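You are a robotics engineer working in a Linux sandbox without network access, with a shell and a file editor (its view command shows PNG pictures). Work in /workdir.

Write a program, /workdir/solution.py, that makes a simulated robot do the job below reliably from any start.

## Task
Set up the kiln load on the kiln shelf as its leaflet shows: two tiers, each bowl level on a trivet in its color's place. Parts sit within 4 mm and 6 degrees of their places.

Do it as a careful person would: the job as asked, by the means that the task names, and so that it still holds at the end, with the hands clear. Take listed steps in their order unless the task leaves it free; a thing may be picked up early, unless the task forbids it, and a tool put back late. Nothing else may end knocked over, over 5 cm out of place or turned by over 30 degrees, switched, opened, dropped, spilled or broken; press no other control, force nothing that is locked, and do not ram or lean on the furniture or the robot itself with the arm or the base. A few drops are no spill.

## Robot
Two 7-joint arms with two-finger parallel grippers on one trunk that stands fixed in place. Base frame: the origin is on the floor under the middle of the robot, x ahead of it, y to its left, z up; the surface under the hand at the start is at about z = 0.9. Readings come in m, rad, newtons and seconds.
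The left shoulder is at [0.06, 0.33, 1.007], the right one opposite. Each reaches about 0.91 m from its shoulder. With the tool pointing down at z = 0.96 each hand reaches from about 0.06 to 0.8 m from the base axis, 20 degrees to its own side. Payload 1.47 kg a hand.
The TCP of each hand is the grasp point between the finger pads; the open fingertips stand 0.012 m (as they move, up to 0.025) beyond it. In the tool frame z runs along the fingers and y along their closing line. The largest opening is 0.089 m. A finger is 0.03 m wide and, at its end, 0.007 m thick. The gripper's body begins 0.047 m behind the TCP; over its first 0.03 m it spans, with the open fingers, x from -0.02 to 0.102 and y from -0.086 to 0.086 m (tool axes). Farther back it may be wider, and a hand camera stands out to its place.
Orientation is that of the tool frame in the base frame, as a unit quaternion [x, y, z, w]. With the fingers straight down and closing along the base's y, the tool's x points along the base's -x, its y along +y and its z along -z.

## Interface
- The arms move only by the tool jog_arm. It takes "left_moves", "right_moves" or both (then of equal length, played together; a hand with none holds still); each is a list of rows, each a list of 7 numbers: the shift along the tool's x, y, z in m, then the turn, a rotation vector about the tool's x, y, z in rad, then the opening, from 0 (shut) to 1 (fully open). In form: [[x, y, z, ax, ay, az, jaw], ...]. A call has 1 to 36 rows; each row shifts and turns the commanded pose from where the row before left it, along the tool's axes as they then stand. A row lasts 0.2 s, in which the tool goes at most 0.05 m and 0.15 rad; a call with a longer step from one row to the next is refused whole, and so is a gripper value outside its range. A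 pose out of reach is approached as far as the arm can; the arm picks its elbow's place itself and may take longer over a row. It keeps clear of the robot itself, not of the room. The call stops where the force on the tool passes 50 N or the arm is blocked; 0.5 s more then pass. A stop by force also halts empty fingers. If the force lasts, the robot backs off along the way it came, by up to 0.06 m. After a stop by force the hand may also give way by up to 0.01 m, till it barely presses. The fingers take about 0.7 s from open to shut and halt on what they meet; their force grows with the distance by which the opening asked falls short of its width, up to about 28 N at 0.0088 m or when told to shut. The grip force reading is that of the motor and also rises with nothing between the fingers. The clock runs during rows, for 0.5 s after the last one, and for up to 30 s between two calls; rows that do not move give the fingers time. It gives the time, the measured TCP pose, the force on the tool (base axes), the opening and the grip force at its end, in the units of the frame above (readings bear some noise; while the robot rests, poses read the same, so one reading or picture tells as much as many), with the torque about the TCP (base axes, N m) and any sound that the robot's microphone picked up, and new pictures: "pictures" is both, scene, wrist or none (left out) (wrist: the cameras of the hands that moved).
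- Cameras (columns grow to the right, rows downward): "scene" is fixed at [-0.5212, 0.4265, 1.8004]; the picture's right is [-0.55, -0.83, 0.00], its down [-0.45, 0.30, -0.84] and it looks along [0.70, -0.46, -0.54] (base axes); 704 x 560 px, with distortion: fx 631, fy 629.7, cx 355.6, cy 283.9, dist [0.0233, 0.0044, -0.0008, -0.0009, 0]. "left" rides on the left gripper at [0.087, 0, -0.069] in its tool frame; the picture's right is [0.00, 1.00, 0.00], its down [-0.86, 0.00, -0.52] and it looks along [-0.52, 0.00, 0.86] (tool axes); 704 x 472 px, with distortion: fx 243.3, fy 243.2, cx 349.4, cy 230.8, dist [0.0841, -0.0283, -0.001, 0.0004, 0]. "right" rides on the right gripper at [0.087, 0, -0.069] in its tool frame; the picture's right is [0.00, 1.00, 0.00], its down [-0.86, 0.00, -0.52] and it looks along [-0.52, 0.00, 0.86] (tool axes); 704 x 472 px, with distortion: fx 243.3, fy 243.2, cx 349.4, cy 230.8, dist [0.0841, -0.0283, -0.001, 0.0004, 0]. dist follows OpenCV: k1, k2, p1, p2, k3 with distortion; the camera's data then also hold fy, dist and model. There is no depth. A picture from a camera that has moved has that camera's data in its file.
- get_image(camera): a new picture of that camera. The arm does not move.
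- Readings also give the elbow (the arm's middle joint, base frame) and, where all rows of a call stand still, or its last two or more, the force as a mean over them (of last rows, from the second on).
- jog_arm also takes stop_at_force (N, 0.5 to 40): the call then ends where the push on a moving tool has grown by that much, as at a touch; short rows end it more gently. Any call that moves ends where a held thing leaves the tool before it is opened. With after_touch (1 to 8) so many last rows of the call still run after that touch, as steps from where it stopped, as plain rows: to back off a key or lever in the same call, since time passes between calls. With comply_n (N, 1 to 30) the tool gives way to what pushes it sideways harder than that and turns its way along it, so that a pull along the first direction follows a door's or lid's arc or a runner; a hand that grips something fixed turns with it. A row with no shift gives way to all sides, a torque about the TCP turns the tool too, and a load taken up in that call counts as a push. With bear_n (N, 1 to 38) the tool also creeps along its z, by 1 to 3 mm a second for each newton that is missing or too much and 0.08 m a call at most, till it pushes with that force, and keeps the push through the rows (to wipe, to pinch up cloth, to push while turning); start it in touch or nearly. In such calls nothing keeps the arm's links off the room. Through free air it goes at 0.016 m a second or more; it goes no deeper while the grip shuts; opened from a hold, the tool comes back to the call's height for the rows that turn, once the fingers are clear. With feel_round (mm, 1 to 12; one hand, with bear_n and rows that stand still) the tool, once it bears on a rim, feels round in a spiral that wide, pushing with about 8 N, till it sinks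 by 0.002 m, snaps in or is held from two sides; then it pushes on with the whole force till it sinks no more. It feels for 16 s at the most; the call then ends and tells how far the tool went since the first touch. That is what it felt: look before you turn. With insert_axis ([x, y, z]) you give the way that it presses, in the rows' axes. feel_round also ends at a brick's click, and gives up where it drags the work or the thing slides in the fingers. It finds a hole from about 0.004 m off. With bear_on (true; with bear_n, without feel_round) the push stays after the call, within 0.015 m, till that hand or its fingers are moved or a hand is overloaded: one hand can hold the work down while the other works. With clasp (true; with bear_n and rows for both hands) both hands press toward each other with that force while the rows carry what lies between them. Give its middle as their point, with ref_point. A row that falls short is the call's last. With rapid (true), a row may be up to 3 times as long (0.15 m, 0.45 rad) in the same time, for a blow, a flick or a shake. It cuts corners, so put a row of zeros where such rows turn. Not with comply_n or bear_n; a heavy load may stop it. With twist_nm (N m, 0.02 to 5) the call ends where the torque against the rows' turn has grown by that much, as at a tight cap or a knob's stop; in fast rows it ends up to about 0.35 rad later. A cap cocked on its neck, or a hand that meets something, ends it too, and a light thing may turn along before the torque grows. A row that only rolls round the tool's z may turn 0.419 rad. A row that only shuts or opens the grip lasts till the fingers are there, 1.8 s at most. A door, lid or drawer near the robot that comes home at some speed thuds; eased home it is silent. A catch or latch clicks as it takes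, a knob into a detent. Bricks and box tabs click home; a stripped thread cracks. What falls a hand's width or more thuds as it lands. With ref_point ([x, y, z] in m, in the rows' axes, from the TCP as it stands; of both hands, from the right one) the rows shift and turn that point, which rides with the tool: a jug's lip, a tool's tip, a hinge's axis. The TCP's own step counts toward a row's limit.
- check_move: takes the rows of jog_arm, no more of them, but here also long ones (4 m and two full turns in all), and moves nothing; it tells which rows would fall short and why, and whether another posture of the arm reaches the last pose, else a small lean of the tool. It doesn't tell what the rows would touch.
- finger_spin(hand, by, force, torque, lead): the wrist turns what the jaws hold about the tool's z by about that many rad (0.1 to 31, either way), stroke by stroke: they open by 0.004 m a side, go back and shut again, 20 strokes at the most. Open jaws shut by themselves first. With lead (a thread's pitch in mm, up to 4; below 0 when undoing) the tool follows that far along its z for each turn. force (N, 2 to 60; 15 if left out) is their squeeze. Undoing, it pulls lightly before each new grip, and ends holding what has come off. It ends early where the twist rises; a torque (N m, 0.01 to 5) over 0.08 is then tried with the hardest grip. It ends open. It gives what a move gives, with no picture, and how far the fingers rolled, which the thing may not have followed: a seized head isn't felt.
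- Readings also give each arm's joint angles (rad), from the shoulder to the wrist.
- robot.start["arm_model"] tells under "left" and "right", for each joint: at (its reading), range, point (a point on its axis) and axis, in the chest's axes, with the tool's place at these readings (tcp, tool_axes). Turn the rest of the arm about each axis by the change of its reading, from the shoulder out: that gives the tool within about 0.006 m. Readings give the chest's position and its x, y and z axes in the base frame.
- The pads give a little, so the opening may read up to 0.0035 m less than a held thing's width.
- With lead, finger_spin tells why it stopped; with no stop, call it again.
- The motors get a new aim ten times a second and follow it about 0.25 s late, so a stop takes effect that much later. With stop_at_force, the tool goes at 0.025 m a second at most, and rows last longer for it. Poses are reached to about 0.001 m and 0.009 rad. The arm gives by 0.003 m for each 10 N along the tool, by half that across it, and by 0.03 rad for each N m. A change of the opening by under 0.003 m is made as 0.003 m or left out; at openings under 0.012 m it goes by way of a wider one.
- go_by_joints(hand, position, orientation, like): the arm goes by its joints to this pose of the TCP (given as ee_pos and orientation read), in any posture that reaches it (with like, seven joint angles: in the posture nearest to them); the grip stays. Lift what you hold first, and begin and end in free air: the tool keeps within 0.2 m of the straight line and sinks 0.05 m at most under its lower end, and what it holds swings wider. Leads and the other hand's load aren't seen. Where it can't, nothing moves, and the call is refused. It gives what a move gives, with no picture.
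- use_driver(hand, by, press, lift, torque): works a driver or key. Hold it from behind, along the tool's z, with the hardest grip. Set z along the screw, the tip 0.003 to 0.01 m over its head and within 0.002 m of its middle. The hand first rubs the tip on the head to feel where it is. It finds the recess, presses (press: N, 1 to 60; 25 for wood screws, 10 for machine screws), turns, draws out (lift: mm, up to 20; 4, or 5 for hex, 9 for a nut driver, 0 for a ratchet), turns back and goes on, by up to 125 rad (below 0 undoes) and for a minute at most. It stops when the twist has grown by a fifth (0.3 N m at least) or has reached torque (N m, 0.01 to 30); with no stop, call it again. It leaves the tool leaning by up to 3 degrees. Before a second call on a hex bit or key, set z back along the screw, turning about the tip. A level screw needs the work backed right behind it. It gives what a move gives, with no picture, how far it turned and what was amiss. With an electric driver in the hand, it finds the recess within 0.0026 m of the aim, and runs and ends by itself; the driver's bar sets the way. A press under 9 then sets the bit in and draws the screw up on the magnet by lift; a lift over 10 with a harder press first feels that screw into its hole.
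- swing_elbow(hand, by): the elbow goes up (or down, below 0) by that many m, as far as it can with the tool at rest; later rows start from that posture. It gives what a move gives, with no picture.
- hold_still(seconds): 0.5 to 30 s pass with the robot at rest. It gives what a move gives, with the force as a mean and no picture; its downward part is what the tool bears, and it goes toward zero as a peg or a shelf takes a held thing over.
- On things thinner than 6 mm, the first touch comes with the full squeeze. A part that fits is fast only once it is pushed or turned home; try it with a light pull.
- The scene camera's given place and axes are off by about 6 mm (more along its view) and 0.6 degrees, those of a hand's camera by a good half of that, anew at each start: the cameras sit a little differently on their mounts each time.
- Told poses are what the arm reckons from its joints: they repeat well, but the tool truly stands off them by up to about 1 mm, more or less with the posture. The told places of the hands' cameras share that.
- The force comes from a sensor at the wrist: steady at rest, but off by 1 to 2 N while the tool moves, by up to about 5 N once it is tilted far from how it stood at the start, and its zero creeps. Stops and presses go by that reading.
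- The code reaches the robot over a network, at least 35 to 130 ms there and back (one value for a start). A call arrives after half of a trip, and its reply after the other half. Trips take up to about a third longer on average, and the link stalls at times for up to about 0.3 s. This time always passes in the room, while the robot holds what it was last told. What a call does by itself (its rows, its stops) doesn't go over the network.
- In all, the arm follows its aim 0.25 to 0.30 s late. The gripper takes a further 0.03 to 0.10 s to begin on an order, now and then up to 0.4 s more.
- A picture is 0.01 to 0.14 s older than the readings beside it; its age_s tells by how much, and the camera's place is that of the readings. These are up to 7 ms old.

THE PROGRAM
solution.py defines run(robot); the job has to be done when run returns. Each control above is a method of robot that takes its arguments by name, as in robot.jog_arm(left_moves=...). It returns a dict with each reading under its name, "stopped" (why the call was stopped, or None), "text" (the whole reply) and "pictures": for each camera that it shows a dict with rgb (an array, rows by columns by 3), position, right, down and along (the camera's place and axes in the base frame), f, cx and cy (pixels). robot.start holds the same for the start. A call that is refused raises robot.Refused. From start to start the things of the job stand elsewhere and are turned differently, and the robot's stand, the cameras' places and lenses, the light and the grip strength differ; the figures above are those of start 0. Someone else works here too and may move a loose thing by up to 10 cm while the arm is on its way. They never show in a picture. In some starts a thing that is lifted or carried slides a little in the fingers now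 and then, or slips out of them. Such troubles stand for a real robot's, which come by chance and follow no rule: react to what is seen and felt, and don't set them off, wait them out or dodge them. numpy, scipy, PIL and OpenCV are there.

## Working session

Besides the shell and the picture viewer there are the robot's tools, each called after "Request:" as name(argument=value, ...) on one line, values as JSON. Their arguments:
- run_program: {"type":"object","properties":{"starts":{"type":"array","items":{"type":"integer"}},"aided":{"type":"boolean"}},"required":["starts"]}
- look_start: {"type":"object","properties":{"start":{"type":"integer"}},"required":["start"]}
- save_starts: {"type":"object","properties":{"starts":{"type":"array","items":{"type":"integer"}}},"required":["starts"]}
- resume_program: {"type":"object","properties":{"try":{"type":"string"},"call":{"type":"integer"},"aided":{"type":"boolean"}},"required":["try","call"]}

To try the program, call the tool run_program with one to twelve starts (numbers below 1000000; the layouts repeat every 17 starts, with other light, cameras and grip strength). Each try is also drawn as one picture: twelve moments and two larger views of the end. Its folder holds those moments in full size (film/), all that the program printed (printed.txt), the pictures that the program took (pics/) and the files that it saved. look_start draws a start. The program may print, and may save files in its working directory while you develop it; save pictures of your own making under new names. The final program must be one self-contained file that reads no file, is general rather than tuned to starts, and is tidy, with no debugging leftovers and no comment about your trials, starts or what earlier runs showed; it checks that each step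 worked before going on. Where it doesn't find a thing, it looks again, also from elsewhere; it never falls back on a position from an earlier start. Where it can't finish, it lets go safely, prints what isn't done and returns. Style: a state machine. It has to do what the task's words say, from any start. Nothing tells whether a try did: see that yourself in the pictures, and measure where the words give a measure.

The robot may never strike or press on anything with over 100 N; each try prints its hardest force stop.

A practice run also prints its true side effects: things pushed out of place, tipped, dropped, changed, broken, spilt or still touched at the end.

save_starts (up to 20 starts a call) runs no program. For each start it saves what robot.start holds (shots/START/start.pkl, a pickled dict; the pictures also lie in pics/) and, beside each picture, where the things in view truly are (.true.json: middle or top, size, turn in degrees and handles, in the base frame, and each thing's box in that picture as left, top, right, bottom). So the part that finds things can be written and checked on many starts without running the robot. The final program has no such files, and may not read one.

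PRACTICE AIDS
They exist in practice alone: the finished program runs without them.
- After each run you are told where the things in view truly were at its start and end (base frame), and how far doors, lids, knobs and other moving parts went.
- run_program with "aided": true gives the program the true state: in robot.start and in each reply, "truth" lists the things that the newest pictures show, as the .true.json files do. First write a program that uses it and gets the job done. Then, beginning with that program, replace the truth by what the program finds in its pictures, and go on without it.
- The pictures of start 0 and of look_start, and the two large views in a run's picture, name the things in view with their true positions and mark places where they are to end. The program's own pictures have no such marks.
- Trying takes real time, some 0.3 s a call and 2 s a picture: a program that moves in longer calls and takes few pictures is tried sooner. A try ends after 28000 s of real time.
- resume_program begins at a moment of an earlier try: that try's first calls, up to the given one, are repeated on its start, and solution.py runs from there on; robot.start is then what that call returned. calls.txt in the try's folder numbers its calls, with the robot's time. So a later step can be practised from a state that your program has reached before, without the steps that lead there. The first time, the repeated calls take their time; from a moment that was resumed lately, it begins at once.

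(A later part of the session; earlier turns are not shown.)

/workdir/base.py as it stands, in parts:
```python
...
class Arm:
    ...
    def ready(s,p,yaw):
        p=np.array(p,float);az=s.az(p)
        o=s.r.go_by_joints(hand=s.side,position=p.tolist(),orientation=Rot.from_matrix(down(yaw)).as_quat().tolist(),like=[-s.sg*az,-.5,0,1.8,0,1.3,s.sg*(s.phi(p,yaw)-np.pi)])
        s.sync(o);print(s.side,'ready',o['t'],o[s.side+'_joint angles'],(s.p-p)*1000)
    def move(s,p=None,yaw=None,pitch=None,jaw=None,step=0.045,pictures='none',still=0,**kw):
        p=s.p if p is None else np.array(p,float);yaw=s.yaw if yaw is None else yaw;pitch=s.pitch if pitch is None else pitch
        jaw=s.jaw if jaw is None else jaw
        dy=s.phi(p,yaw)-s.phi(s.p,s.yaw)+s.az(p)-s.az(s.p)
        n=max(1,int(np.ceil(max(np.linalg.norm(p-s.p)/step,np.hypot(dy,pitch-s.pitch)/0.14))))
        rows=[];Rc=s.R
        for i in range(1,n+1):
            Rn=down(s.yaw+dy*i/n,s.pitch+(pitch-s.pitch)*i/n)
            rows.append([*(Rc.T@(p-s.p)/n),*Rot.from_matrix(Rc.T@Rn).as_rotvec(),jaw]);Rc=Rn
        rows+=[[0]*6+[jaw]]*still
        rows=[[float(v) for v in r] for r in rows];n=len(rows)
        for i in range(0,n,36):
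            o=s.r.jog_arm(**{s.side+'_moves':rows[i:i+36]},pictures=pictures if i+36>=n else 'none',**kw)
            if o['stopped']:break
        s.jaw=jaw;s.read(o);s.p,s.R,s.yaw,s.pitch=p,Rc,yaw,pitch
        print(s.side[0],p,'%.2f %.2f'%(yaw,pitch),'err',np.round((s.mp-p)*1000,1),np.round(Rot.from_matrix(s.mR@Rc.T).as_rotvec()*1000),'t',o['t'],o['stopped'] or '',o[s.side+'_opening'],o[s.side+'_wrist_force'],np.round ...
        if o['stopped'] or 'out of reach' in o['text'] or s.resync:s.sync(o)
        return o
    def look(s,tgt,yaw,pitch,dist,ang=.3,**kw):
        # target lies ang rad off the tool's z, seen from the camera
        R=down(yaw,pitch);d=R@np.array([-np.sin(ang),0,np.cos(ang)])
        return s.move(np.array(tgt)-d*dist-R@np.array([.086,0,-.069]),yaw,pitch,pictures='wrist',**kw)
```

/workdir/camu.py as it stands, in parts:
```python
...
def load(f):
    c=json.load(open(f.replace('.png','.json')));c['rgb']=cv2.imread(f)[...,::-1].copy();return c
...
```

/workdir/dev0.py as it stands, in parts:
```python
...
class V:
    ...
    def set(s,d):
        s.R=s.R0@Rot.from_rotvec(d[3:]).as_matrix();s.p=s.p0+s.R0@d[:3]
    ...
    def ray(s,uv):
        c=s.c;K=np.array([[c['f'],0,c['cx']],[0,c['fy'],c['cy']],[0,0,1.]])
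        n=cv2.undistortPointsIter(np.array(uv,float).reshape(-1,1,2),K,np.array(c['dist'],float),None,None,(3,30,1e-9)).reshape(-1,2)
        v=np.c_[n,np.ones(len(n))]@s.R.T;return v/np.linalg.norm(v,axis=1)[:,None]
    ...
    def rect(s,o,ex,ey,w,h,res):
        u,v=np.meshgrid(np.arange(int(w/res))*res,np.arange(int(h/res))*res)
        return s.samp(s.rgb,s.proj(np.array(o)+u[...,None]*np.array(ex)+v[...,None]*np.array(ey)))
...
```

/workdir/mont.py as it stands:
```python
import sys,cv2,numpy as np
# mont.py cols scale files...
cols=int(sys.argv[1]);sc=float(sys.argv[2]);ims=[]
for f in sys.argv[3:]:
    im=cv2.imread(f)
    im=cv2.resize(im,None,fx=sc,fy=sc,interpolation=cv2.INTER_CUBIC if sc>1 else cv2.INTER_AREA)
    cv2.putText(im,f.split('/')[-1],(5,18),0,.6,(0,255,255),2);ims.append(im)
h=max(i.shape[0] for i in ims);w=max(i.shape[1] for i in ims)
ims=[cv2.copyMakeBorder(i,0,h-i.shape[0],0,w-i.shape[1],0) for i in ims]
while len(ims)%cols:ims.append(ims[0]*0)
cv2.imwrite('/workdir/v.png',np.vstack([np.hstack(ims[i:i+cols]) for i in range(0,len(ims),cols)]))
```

View /workdir/v.png

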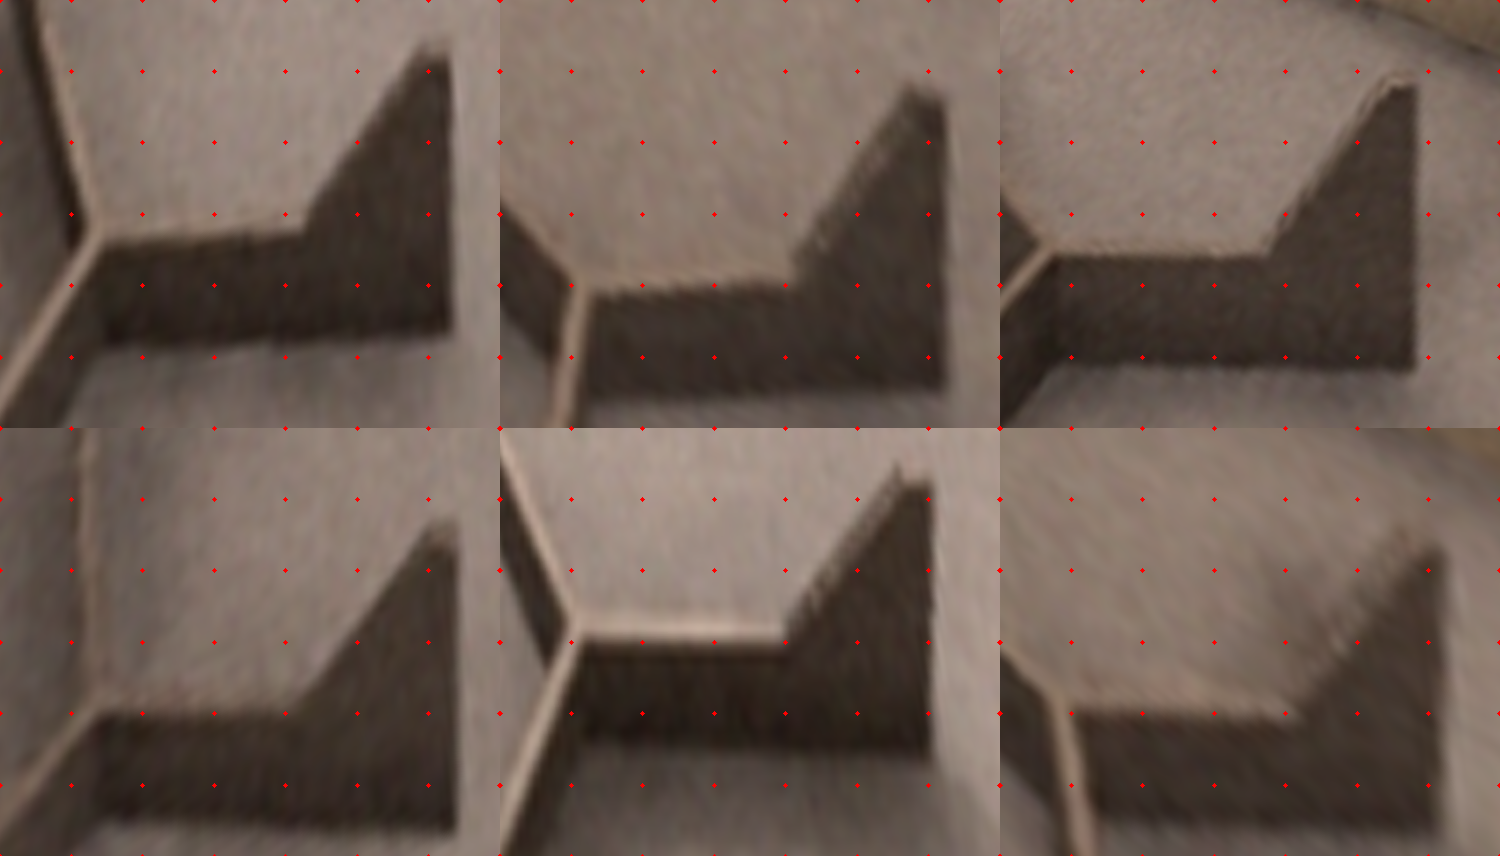

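```bash
cd /workdir; sed -i "s/o\['stopped'\] or ''/(o['stopped'] or '')[:18]/; s/,np.round(Rot.from_matrix(s.mR@Rc.T).as_rotvec()\*1000),'t'/,'t'/" base.py; cat > ex.py <<'E'
def run(robot):
    L=Arm(robot,'left');R=Arm(robot,'right')
    R.ready([.3,-.5,1.15],2.)
    L.ready([.35,.3,1.15],.8)
    sy=.0088;S=np.array([.4152,.0046])
    def sh(b,l):return S+[b*np.cos(sy)-l*np.sin(sy),b*np.sin(sy)+l*np.cos(sy)]
    def u(a):return np.array([np.cos(a),np.sin(a)])
    def pick(a,xy,z,yaw,jaw):
        a.move([*xy,1.05],yaw,0,jaw=jaw);a.move([*xy,z+.025],pictures='wrist');a.move([*xy,z],step=.01,stop_at_force=5)
        a.move(jaw=0,still=1,pictures='wrist');print('grip',a.last[a.side+'_grip_force'])
        a.move([*xy,1.05],step=.025,still=2,pictures='wrist')
    def place(a,xy,z,yaw,jaw):
        a.move([*xy,1.05],yaw,0,step=.03);a.move([*xy,z+.008],step=.02,pictures='wrist')
        a.move([*xy,z-.008],step=.0008,stop_at_force=3)
        print('CONTACT',a.mp[2]-z)
        a.move(jaw=jaw,still=1);a.move([*xy,z+.035],step=.015,pictures='wrist');a.move([*xy,1.05])
    yaw=np.radians(47)
    pick(L,np.array([.2725,.019])+.02*u(yaw),.9265,yaw,.2)
    place(L,sh(-.033,-.033)+.02*u(sy),.9265+.014,sy,.16)
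    for xy,t in (((.436,.178),(-.072,.072)),((.581,.05),(.072,.072))):
        pick(L,xy,.96,1.2,.45);place(L,sh(*t),.96+.014,1.2,.4)
    L.move([.3,.3,1.1])
    yaw=sy+2.0944
    pick(R,np.array([.523,-.368])+.006*u(yaw),.932,yaw,.65)
    place(R,sh(-.033,-.033)+.006*u(yaw),.932+.012+.008,yaw,.6)
    for xy,t in (((.287,-.098),(-.072,-.072)),((.593,-.055),(.072,-.072))):
        pick(R,xy,.96,2.2,.45);place(R,sh(*t),.96+.014,2.2,.4)
    pick(R,(.5,-.21),.943,2.2,.4)
    R.move([.45,-.2,1.17],step=.025)
    L.move([.35,.1,1.1],-.3,.9,jaw=1,pictures='wrist')
    L.move([.32,.05,1.1],-.5,1.,pictures='wrist')
    L.move([.3,.3,1.1],0,0)
    R.move([*S,1.05],step=.025)
    place(R,S,.943+.058,2.2,.4)
    R.look([*S,.97],2.,.5,.25)
    R.move([.3,-.5,1.15])
E
cat base.py ex.py > solution.py
```

```text
(no output)
```

Request:
run_program(starts=[8])

```text
start 8: the program ran to its end; ended at 157 s after 87 calls; force stops 0; side effects: none; picture: runs/007_start8/film.png
truly, at the start (base frame, m): kiln shelf middle [0.415, 0.005, 0.907], turned -90.0 degrees; kiln post middle [0.436, 0.178, 0.927], turned -172.0 degrees; kiln post middle [0.287, -0.098, 0.927], turned -122.0 degrees; kiln post middle [0.581, 0.05, 0.927], turned -62.0 degrees; kiln post middle [0.593, -0.055, 0.927], turned -122.0 degrees; steel deck middle [0.5, -0.21, 0.92], turned -90.0 degrees; wing trivet middle [0.266, 0.02, 0.91], turned 77.0 degrees; red enamel bowl middle [0.524, -0.467, 0.91], turned 160.0 degrees; wing trivet middle [0.377, 0.182, 0.91], turned 89.0 degrees; yellow enamel bowl middle [0.601, -0.423, 0.91], turned -40.0 degrees; wing trivet middle [0.559, 0.119, 0.91], turned -104.0 degrees; green enamel bowl middle [0.421, -0.363, 0.91], turned -81.0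 degrees; wing trivet middle [0.514, 0.236, 0.91], turned -156.0 degrees; blue enamel bowl middle [0.523, -0.368, 0.91], turned -32.0 degrees; wing trivet middle [0.311, 0.434, 0.91], turned -84.0 degrees; orange enamel bowl middle [0.622, -0.52, 0.91], turned 107.0 degrees
truly, at the end (base frame, m): kiln shelf middle [0.415, 0.005, 0.907], turned -90.0 degrees; kiln post middle [0.343, 0.076, 0.936], turned -172.0 degrees; kiln post middle [0.344, -0.067, 0.936], turned -123.0 degrees; kiln post middle [0.486, 0.077, 0.936], turned -62.0 degrees; kiln post middle [0.488, -0.067, 0.936], turned -122.0 degrees; steel deck middle [0.415, 0.005, 0.975], turned -90.0 degrees; wing trivet middle [0.377, -0.022, 0.922], turned 33.0 degrees; red enamel bowl middle [0.524, -0.467, 0.91], turned 160.0 degrees; wing trivet middle [0.377, 0.182, 0.91], turned 89.0 degrees; yellow enamel bowl middle [0.601, -0.423, 0.91], turned -40.0 degrees; wing trivet middle [0.559, 0.119, 0.91], turned -104.0 degrees; green enamel bowl middle [0.421, -0.363, 0.91], turned -81.0 degrees; wing trivet middle [0.514, 0.236, 0.91], turned -156.0 degrees; blue enamel bowl middle [0.603, -0.333, 0.91], turned -32.0 degrees; wing trivet middle [0.311, 0.434, 0.91], turned -84.0 degrees; orange enamel bowl middle [0.622, -0.52, 0.91], turned 107.0 degrees
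1, -0.7] [-0.1  0.1  0.7  1.8 -0.1  1.2  1.5] 
r [ 0.4878 -0.0668  1.05  ] 2.20 -0.00 err [ 0.2 -0.8 -0.2] t 124.6  0.0356 [-0.2, -0.7, -0.4] [-0.1  0.1  0.7  1.7 -0.1  1.3  1.5] 
r [ 0.5  -0.21  1.05] 2.20 0.00 err [0.  0.3 0.1] t 126.0  0.0356 [-0.3, -0.2, 0.1] [-0.3 -0.1  0.5  1.9  0.   1.3  1.2] 
r [ 0.5   -0.21   0.968] 2.20 0.00 err [ 0.  -0.1  0.2] t 127.0  0.0356 [0.0, -0.2, 0.3] [-0.2 -0.   0.5  2.1  0.   1.1  1.2] 
r [ 0.5   -0.21   0.943] 2.20 0.00 err [-0.5 -0.3  0.7] t 128.6  0.0356 [-0.1, -0.4, 0.2] [-0.2 -0.   0.5  2.1  0.   1.   1.2] 
r [ 0.5   -0.21   0.943] 2.20 0.00 err [-0.6 -0.4  0.7] t 130.0  0.0141 [-0.8, -0.4, 0.9] [-0.2 -0.   0.5  2.1  0.   1.   1.2] 
grip 26.0
r [ 0.5  -0.21  1.05] 2.20 0.00 err [-0.5  0.   0.3] t 132.0  0.0141 [-0.1, -0.4, -2.9] [-0.2 -0.1  0.5  1.9  0.   1.3  1.2] 
r [ 0.45 -0.2   1.17] 2.20 0.00 err [-0.7  0.8  0.2] t 133.8  0.0141 [0.0, -0.3, -2.9] [-0.2 -0.2  0.5  1.6  0.1  1.7  1.2] 
l [0.35 0.1  1.1 ] -0.30 0.90 err [-1.5 -1.7  1.1] t 137.0  0.0889 [3.1, -1.5, -1.5] [ 0.6 -1.   0.2  2.8 -0.3  0.5 -2.4] 
l [0.32 0.05 1.1 ] -0.50 1.00 err [-2.  -1.7  0.9] t 138.0  0.0889 [3.0, -1.6, -0.9] [ 0.6 -1.   0.3  2.8 -0.4  0.3 -2.5] 
l [0.3 0.3 1.1] 0.00 0.00 err [-1.6 -1.7  0.7] t 140.2  0.0889 [0.6, 0.3, -0.4] [ 0.6 -0.8 -0.3  2.3 -0.2  1.7 -2.7] 
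r [0.4152 0.0046 1.05  ] 2.20 0.00 err [-0.5  1.2  0.1] t 142.9  0.0141 [0.0, -0.2, -2.6] [ 0.   0.   0.8  1.8 -0.   1.3  1.7] 
r [0.4152 0.0046 1.05  ] 2.20 0.00 err [-0.5  0.7  0.2] t 143.8  0.0141 [-0.1, -0.2, -2.9] [ 0.   0.   0.8  1.8 -0.   1.4  1.7] 
r [0.4152 0.0046 1.009 ] 2.20 0.00 err [-0.1  0.6 -0.2] t 144.9  0.0141 [0.0, 0.0, -2.6] [ 0.   0.1  0.8  1.9 -0.   1.2  1.7] 
r [0.4152 0.0046 0.993 ] 2.20 0.00 err [0.1 0.1 5.6] t 148.8 stopped in row 16  0.0141 [0.0, 0.0, -2.3] [ 0.   0.1  0.8  1.9 -0.   1.2  1.7] 
CONTACT -0.0023999999999998467
r [0.4153 0.0047 0.9986] 2.19 -0.00 err [0.  0.  0.1] t 149.8  0.0352 [-0.3, -0.2, 0.1] [ 0.   0.1  0.8  1.9 -0.   1.2  1.7] 
r [0.4152 0.0046 1.036 ] 2.19 -0.00 err [0.1 0.3 0.4] t 151.0  0.0352 [0.2, -0.2, -0.1] [ 0.   0.   0.8  1.8 -0.   1.3  1.7] 
r [0.4152 0.0046 1.05  ] 2.19 -0.00 err [-0.2  0.2  0. ] t 151.8  0.0352 [0.0, 0.0, 0.0] [ 0.   0.   0.8  1.8 -0.   1.3  1.7] 
r [ 0.4447 -0.0598  1.1249] 2.00 0.50 err [ 0.  -0.   0.1] t 153.4  0.0352 [-0.1, -0.1, 0.0] [-0.2 -0.1  0.5  1.7  0.5  1.5  1.4] 
r [ 0.3  -0.5   1.15] 2.00 0.50 err [ 0.   1.6 -0.9] t 157.0  0.0352 [0.2, 0.0, 0.0] [-0.5 -0.2 -0.2  1.7  0.2  2.1  0.5]
```

```bash
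cd /workdir; grep -B1 -E 'CONTACT|grip|OUT' runs/007_start8/printed.txt | grep -v '^--'| cut -c1-130; ls runs/007_start8/pics/*.png | xargs -n1 basename | tr '\n' ' '
```

```text
l [0.2861 0.0336 0.9265] 0.82 0.00 err [-0.9 -0.7  1.3] t 14.3  0.0015 [0.0, 0.1, 0.2] [ 0.3 -0.3  0.6  2.4  0.2  1.  -1.6] 
grip 22.4
l [ 0.4025 -0.0285  0.9325] 0.01 0.00 err [-0.8 -0.7  7.5] t 23.6 stopped in row 15  0.0015 [0.4, 0.2, -0.1] [ 0.4  0.1  0.5  2.  
CONTACT -0.000500000000000056
l [0.436 0.178 0.96 ] 1.20 0.00 err [0.  0.1 0.1] t 33.2  0.022 [0.0, 0.2, 0.1] [ 0.1 -0.2  0.3  2.3  0.1  1.1 -1.6] 
grip 26.1
l [0.3426 0.076  0.966 ] 1.20 0.00 err [0.3 0.2 3.2] t 42.5 stopped in row 20  0.022 [0.4, 0.3, 0.6] [ 0.2 -0.3  0.5  2.3  0.2  1.
CONTACT -0.0048000000000000265
l [0.581 0.05  0.96 ] 1.20 0.00 err [0.3 0.1 0.1] t 51.2  0.0216 [0.2, 0.3, 0.7] [ 0.2  0.4  0.4  1.5 -0.2  1.2 -1.3] 
grip 26.1
l [0.4866 0.0772 0.966 ] 1.20 0.00 err [-0.2 -0.   3. ] t 60.6 stopped in row 20  0.0216 [0.5, 0.2, 0.5] [ 0.1  0.1  0.4  1.9 -0. 
CONTACT -0.0050000000000000044
r [ 0.52   -0.3628  0.932 ] 2.10 0.00 err [0.3 0.7 1.1] t 73.4  0.0 [0.0, -0.3, 0.2] [-0.4  0.   0.4  2.1 -0.   1.   1. ] 
grip 20.9
r [ 0.3794 -0.0235  0.944 ] 2.10 0.00 err [-1.2  0.   5.2] t 84.4 stopped in row 18  0.0 [0.0, -0.3, 0.8] [-0.2 -0.1  0.9  2.2  0.
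CONTACT -0.0028000000000000247
r [ 0.287 -0.098  0.96 ] 2.20 0.00 err [0.3 0.4 0.4] t 92.8  0.0216 [0.1, -0.1, 0.4] [ 0.  -0.6  0.7  2.5  0.4  1.2  1.4] 
grip 26.2
r [ 0.3438 -0.068   0.966 ] 2.20 0.00 err [0.3 0.6 6.9] t 101.0 stopped in row 15  0.0216 [-0.5, 0.0, 0.3] [-0.1 -0.4  0.7  2.3  0
CONTACT -0.0010999999999999899
r [ 0.593 -0.055  0.96 ] 2.20 0.00 err [-0.2 -0.7  0.5] t 112.1  0.0216 [-0.5, 0.1, 0.7] [-0.   0.5  0.7  1.5 -0.3  1.3  1.6] 
grip 25.5
r [ 0.4878 -0.0668  0.966 ] 2.20 0.00 err [ 0.1 -0.6  3.4] t 121.6 stopped in row 20  0.0216 [0.0, -0.4, 0.7] [-0.1  0.1  0.7  1.9
CONTACT -0.0045999999999999375
r [ 0.5   -0.21   0.943] 2.20 0.00 err [-0.6 -0.4  0.7] t 130.0  0.0141 [-0.8, -0.4, 0.9] [-0.2 -0.   0.5  2.1  0.   1.   1.2] 
grip 26.0
r [0.4152 0.0046 0.993 ] 2.20 0.00 err [0.1 0.1 5.6] t 148.8 stopped in row 16  0.0141 [0.0, 0.0, -2.3] [ 0.   0.1  0.8  1.9 -0.  
CONTACT -0.0023999999999998467
000_left.png 000_right.png 000_scene.png 005_left.png 008_left.png 009_left.png 012_left.png 016_left.png 020_left.png 022_left.png 023_left.png 026_left.png 030_left.png 033_left.png 036_left.png 037_left.png 040_left.png 044_left.png 049_right.png 051_right.png 052_right.png 055_right.png 059_right.png 062_right.png 065_right.png 066_right.png 069_right.png 073_right.png 077_right.png 079_right.png 080_right.png 083_right.png 087_right.png 090_right.png 093_right.png 094_right.png 096_left.png 098_left.png 102_right.png 106_right.png 108_right.png 
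```

```bash
cd /workdir; cd runs/007_start8/pics; python3 ../../../mont.py 3 0.85 005_left.png 009_left.png 012_left.png 023_left.png 026_left.png 049_right.png 094_right.png 098_left.png 102_right.png
```

```text
(no output)
```

View /workdir/v.png

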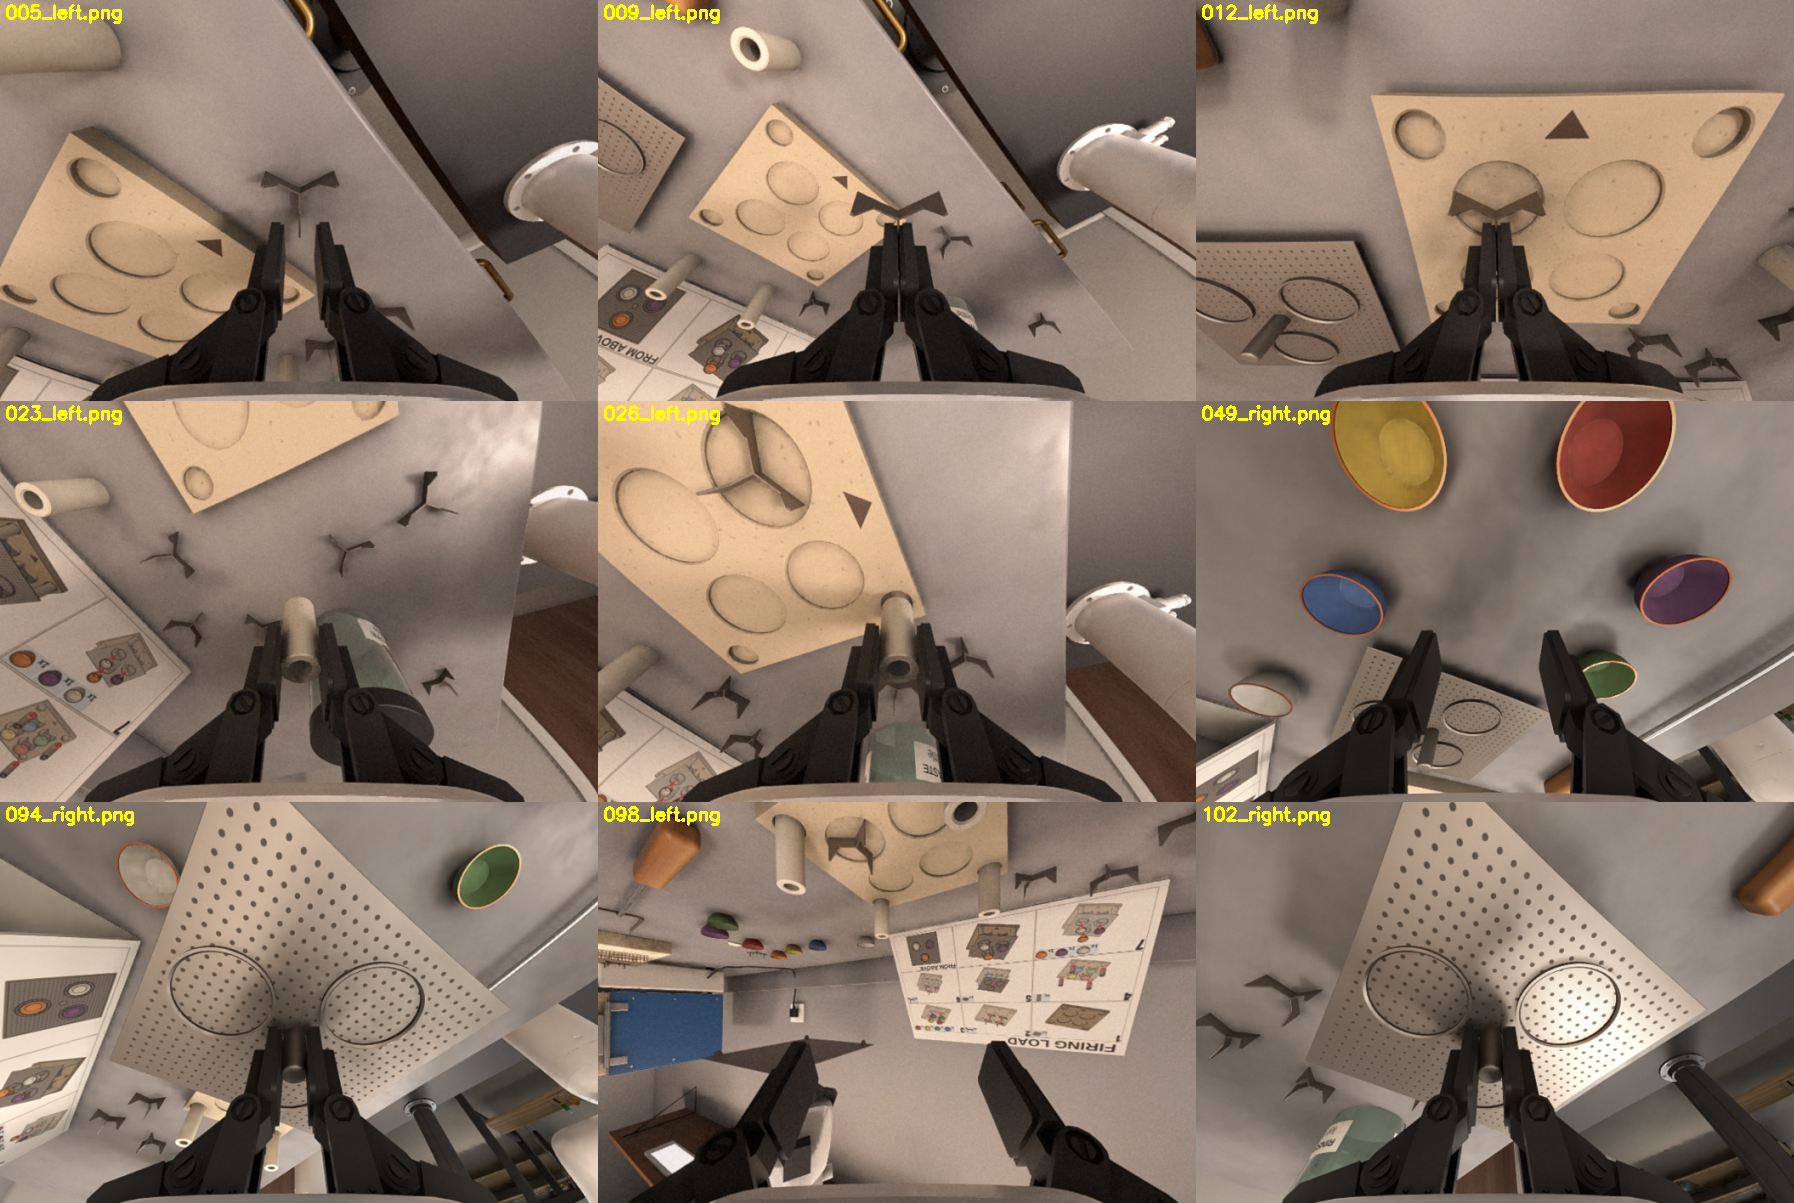

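```bash
cd /workdir; cat > t3.py <<'E'
from dev0 import *
d='runs/006_start8/pics/';x=np.load('cal8.npy')
def L(f):
    v=V(f);v.set(x[:6] if v.hand=='left' else x[6:12]);return v
def grid(im,res,step,c=(255,0,0)):
    im=im.clip(0,255).astype(np.uint8).copy()
    for g in np.arange(0,im.shape[1],step/res):
        for h in np.arange(0,im.shape[0],step/res):cv2.circle(im,(int(g),int(h)),1,c,-1)
    return im
M=np.array([[0,1,0],[-.8555,0,-.5178],[-.5178,0,.8555]]).T
ims=[]
for f in('018','027','032'):
    v=L(d+f+'_left.png');R=v.R0@M.T;p=v.p0-R@[.085,-.0008,-.069]
    im=v.rect(p+R@[.015,-.01,-.06],R[:,1],R[:,2],.11,.1,.0002);ims.append(grid(255*(im.clip(0,255)/255)**.55,.0002,.01))
top=np.hstack(ims)
ims=[]
def side(v,c,w,h,res):
    e=v.p-c;e[2]=0;e/=np.linalg.norm(e);ey=np.array([-e[1],e[0],0])
    return v.rect(c-ey*w/2+[0,0,h-.005],ey,[0,0,-1],w,h,res)
v=L('runs/007_start8/pics/098_left.png')
ims.append(grid(side(v,np.array([.601,-.423,.9]),.06,.045,.0001),.0001,.005))
v=L('runs/007_start8/pics/049_right.png')
ims.append(grid(v.rect([.524+.03,-.467+.0275,.92],[0,-1,0],[-1,0,0],.055,.06,.0001)[80:530],.0001,.005))
v=L('runs/003_start8/pics/010_left.png')
ims.append(grid(v.rect([.581+.0225,.05+.025,.955],[0,-1,0],[-1,0,0],.0501,.0451,.0001),.0001,.005))
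b=np.hstack([i[:448] for i in ims]);print(top.shape,b.shape)
cv2.imwrite('v.png',np.vstack([top[:,:1640],b[:,:1640]])[...,::-1])
# jar
a=L('shots/8/pics/000_left.png');b=L('runs/007_start8/pics/023_left.png')
def tri(obs):
    A=np.zeros((3,3));b=np.zeros(3)
    for c,uv in obs:
        r=c.ray(uv)[0];M=np.eye(3)-np.outer(r,r);A+=M;b+=M@c.p
    return np.linalg.solve(A,b)
def onz(v,uv,z):
    r=v.ray(uv);return v.p+r*((z-v.p[2])/r[:,2])[:,None]
a=L('runs/003_start8/pics/003_left.png');b=L('runs/003_start8/pics/007_left.png');e=L('runs/007_start8/pics/098_left.png')
print(onz(a,[(159,101),(574,106)],.902))
print(tri([(b,(1326-704,348)),(e,((1125-598)/.85,(1055-802)/.85))]),tri([(b,(814-704,349)),(e,((914-598)/.85,(1038-802)/.85))]))
print(tri([(a,(574,106)),(e,((1169-598)/.85,(879-802)/.85))]),tri([(a,(159,101)),(e,((888-598)/.85,(932-802)/.85))]))
E
python3 t3.py
```

```text
(500, 1650, 3) (448, 1650, 3)
[[ 0.6419 -0.1463  0.902 ]
 [ 0.645   0.2805  0.902 ]]
[0.7983 0.2817 1.1628] [ 0.7903 -0.1442  1.1667]
[0.6442 0.2781 0.9032] [ 0.6436 -0.1474  0.8986]
```

View /workdir/v.png

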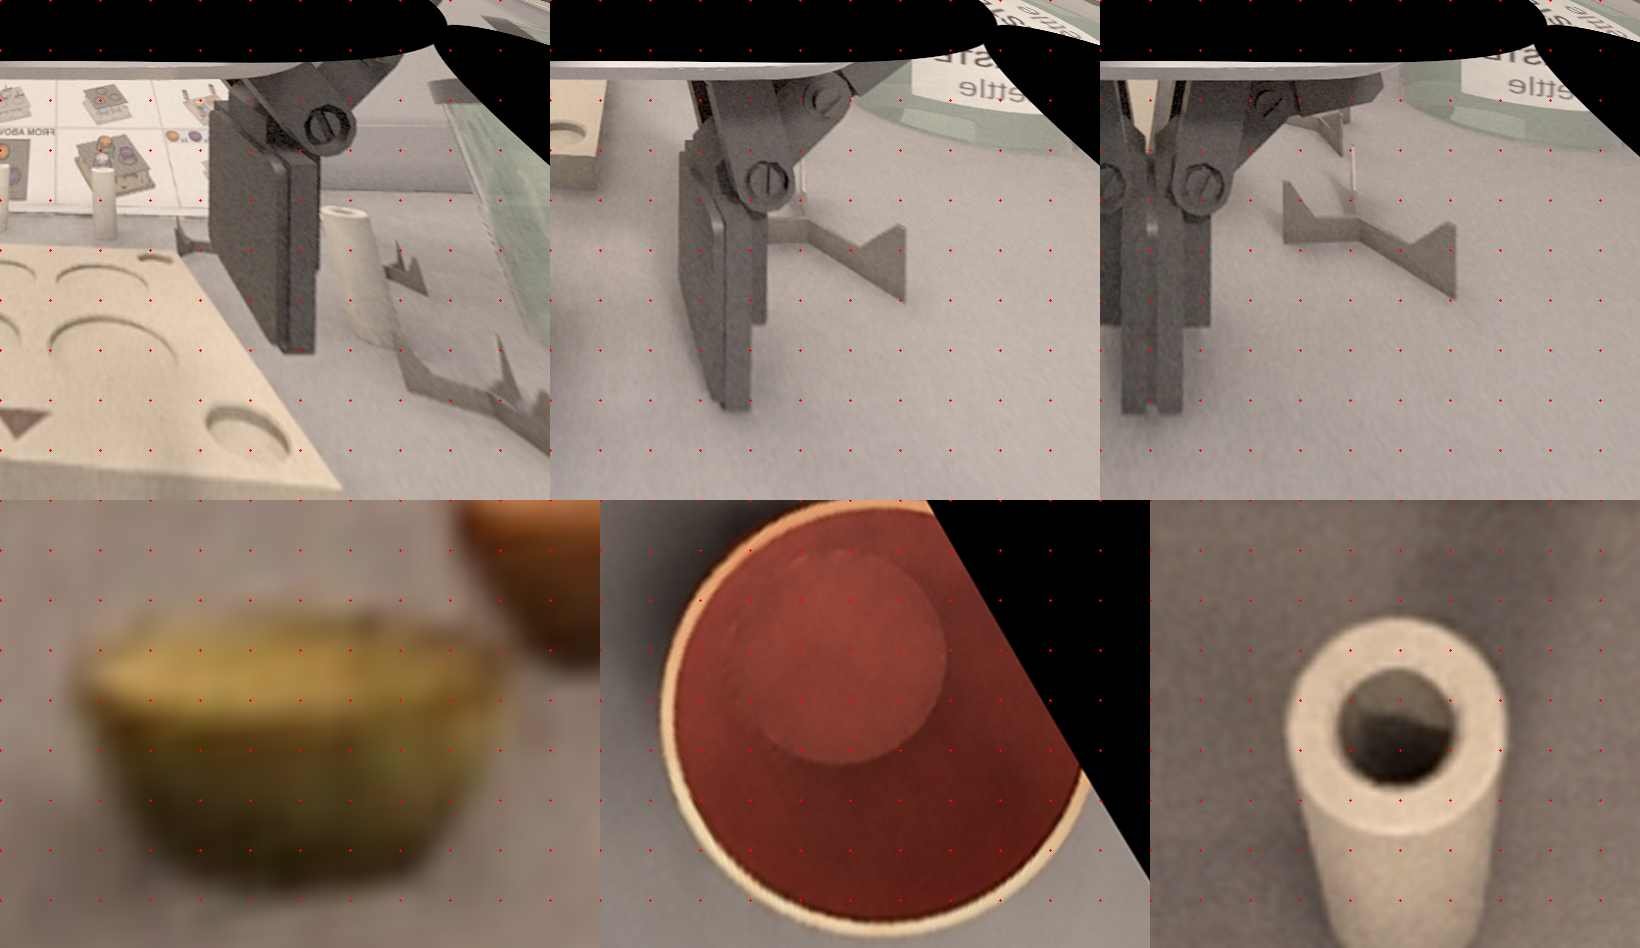

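```bash
cd /workdir; cat > t4.py <<'E'
from dev0 import *
import pickle
def grid(im,res,step,c=(255,0,0)):
    im=im.clip(0,255).astype(np.uint8).copy()
    for g in np.arange(0,im.shape[1],step/res):
        for h in np.arange(0,im.shape[0],step/res):cv2.circle(im,(int(g),int(h)),1,c,-1)
    return im
ims=[]
v=V('shots/4/pics/000_scene.png');p=np.array([0.369, 0.131, 1.1601])
ims.append(grid(v.rect(p+[-.14,0,.32],[1,0,0],[0,0,-1],.24,.36,.0005),.0005,.02))
v=V('shots/0/pics/000_scene.png');p=np.array([0.3315, 0.2085, 1.197])
ims.append(grid(v.rect(p+[0,.12,.32],[0,-1,0],[0,0,-1],.24,.36,.0005),.0005,.02))
x=np.load('cal8.npy')
def L(f):
    v=V(f);v.set(x[:6] if v.hand=='left' else x[6:12]);return v
a=L('shots/8/pics/000_left.png');b=L('runs/006_start8/pics/052_right.png')
def tri(obs):
    A=np.zeros((3,3));b=np.zeros(3)
    for c,uv in obs:
        r=c.ray(uv)[0];M=np.eye(3)-np.outer(r,r);A+=M;b+=M@c.p
    return np.linalg.solve(A,b)
j=tri([(a,(434,203)),(b,((1160-634)/.9,(1175-850)/.9))]);print(j)
e=b.p-j;e[2]=0;e/=np.linalg.norm(e);ey=np.array([-e[1],e[0],0])
i1=grid(b.rect([j[0],j[1],1.06]-ey*.09,ey,[0,0,-1],.18,.18,.0005),.0005,.02)
i2=grid(a.rect(j+[.09,.09,0],[0,-1,0],[-1,0,0],.18,.18,.0005),.0005,.02)
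ims.append(np.vstack([i1,i2]))
r=L('shots/8/pics/000_right.png')
i1=grid(r.rect([.40,-.08,.91],[0,-1,0],[-1,0,0],.18,.18,.0005),.0005,.02)
r=L('runs/006_start8/pics/049_right.png')
i2=grid(r.rect([.312,-.10,1.0],[0,-1,0],[0,0,-1],.18,.18,.0005),.0005,.02)
ims.append(np.vstack([i1,i2]))
cv2.imwrite('v.png',np.hstack([i[:718] for i in ims])[...,::-1])
E
python3 t4.py
```

```text
[0.4109 0.3009 1.0177]
```

View /workdir/v.png

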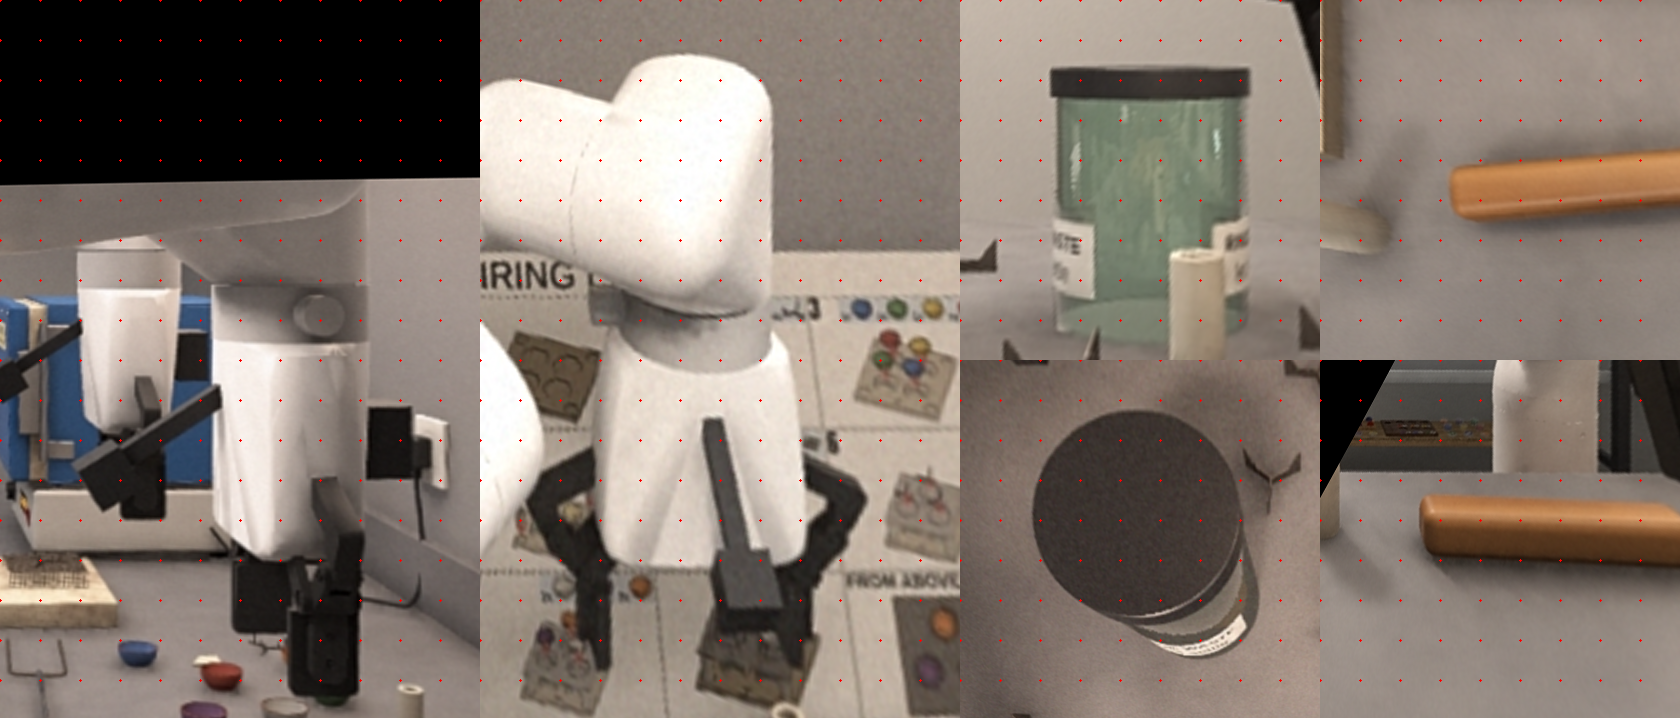

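```bash
cd /workdir
sed -i 's/^        print(s.side\[0\],p/        if "out of reach" in o["text"] or o["stopped"]:print(s.side[0],p/' base.py
cat > ex.py <<'E'
def run(robot):
    L=Arm(robot,'left');R=Arm(robot,'right');h=np.pi/2
    R.ready([.3,-.52,1.14],h)
    L.ready([.36,.37,1.12],h)
    for x,y,yaw,pi in ((.36,.37,h,0),(.36,.17,h,0),(.36,-.03,h,0),(.46,.05,3.,-.35),(.53,.0,-h,0),(.55,.18,-h,0),(.55,.37,-h,0)):
        L.move([x,y,1.12],yaw,pi,pictures='wrist')
    L.move([.3,.52,1.14],-h,0)
    for x,y,yaw,pi in ((.56,-.60,h,0),(.59,-.40,h,0),(.57,-.19,h,0),(.43,-.08,3.3,-.3),(.46,-.05,0,.3),(.36,-.03,-h,0),(.36,-.28,-h,0),(.36,-.58,-h,0)):
        R.move([x,y,1.12],yaw,pi,pictures='wrist')
E
sed -i "s/s.sync(o);print(s.side,'ready'.*/s.sync(o)/" base.py
cat base.py ex.py > solution.py
```

```text
(no output)
```

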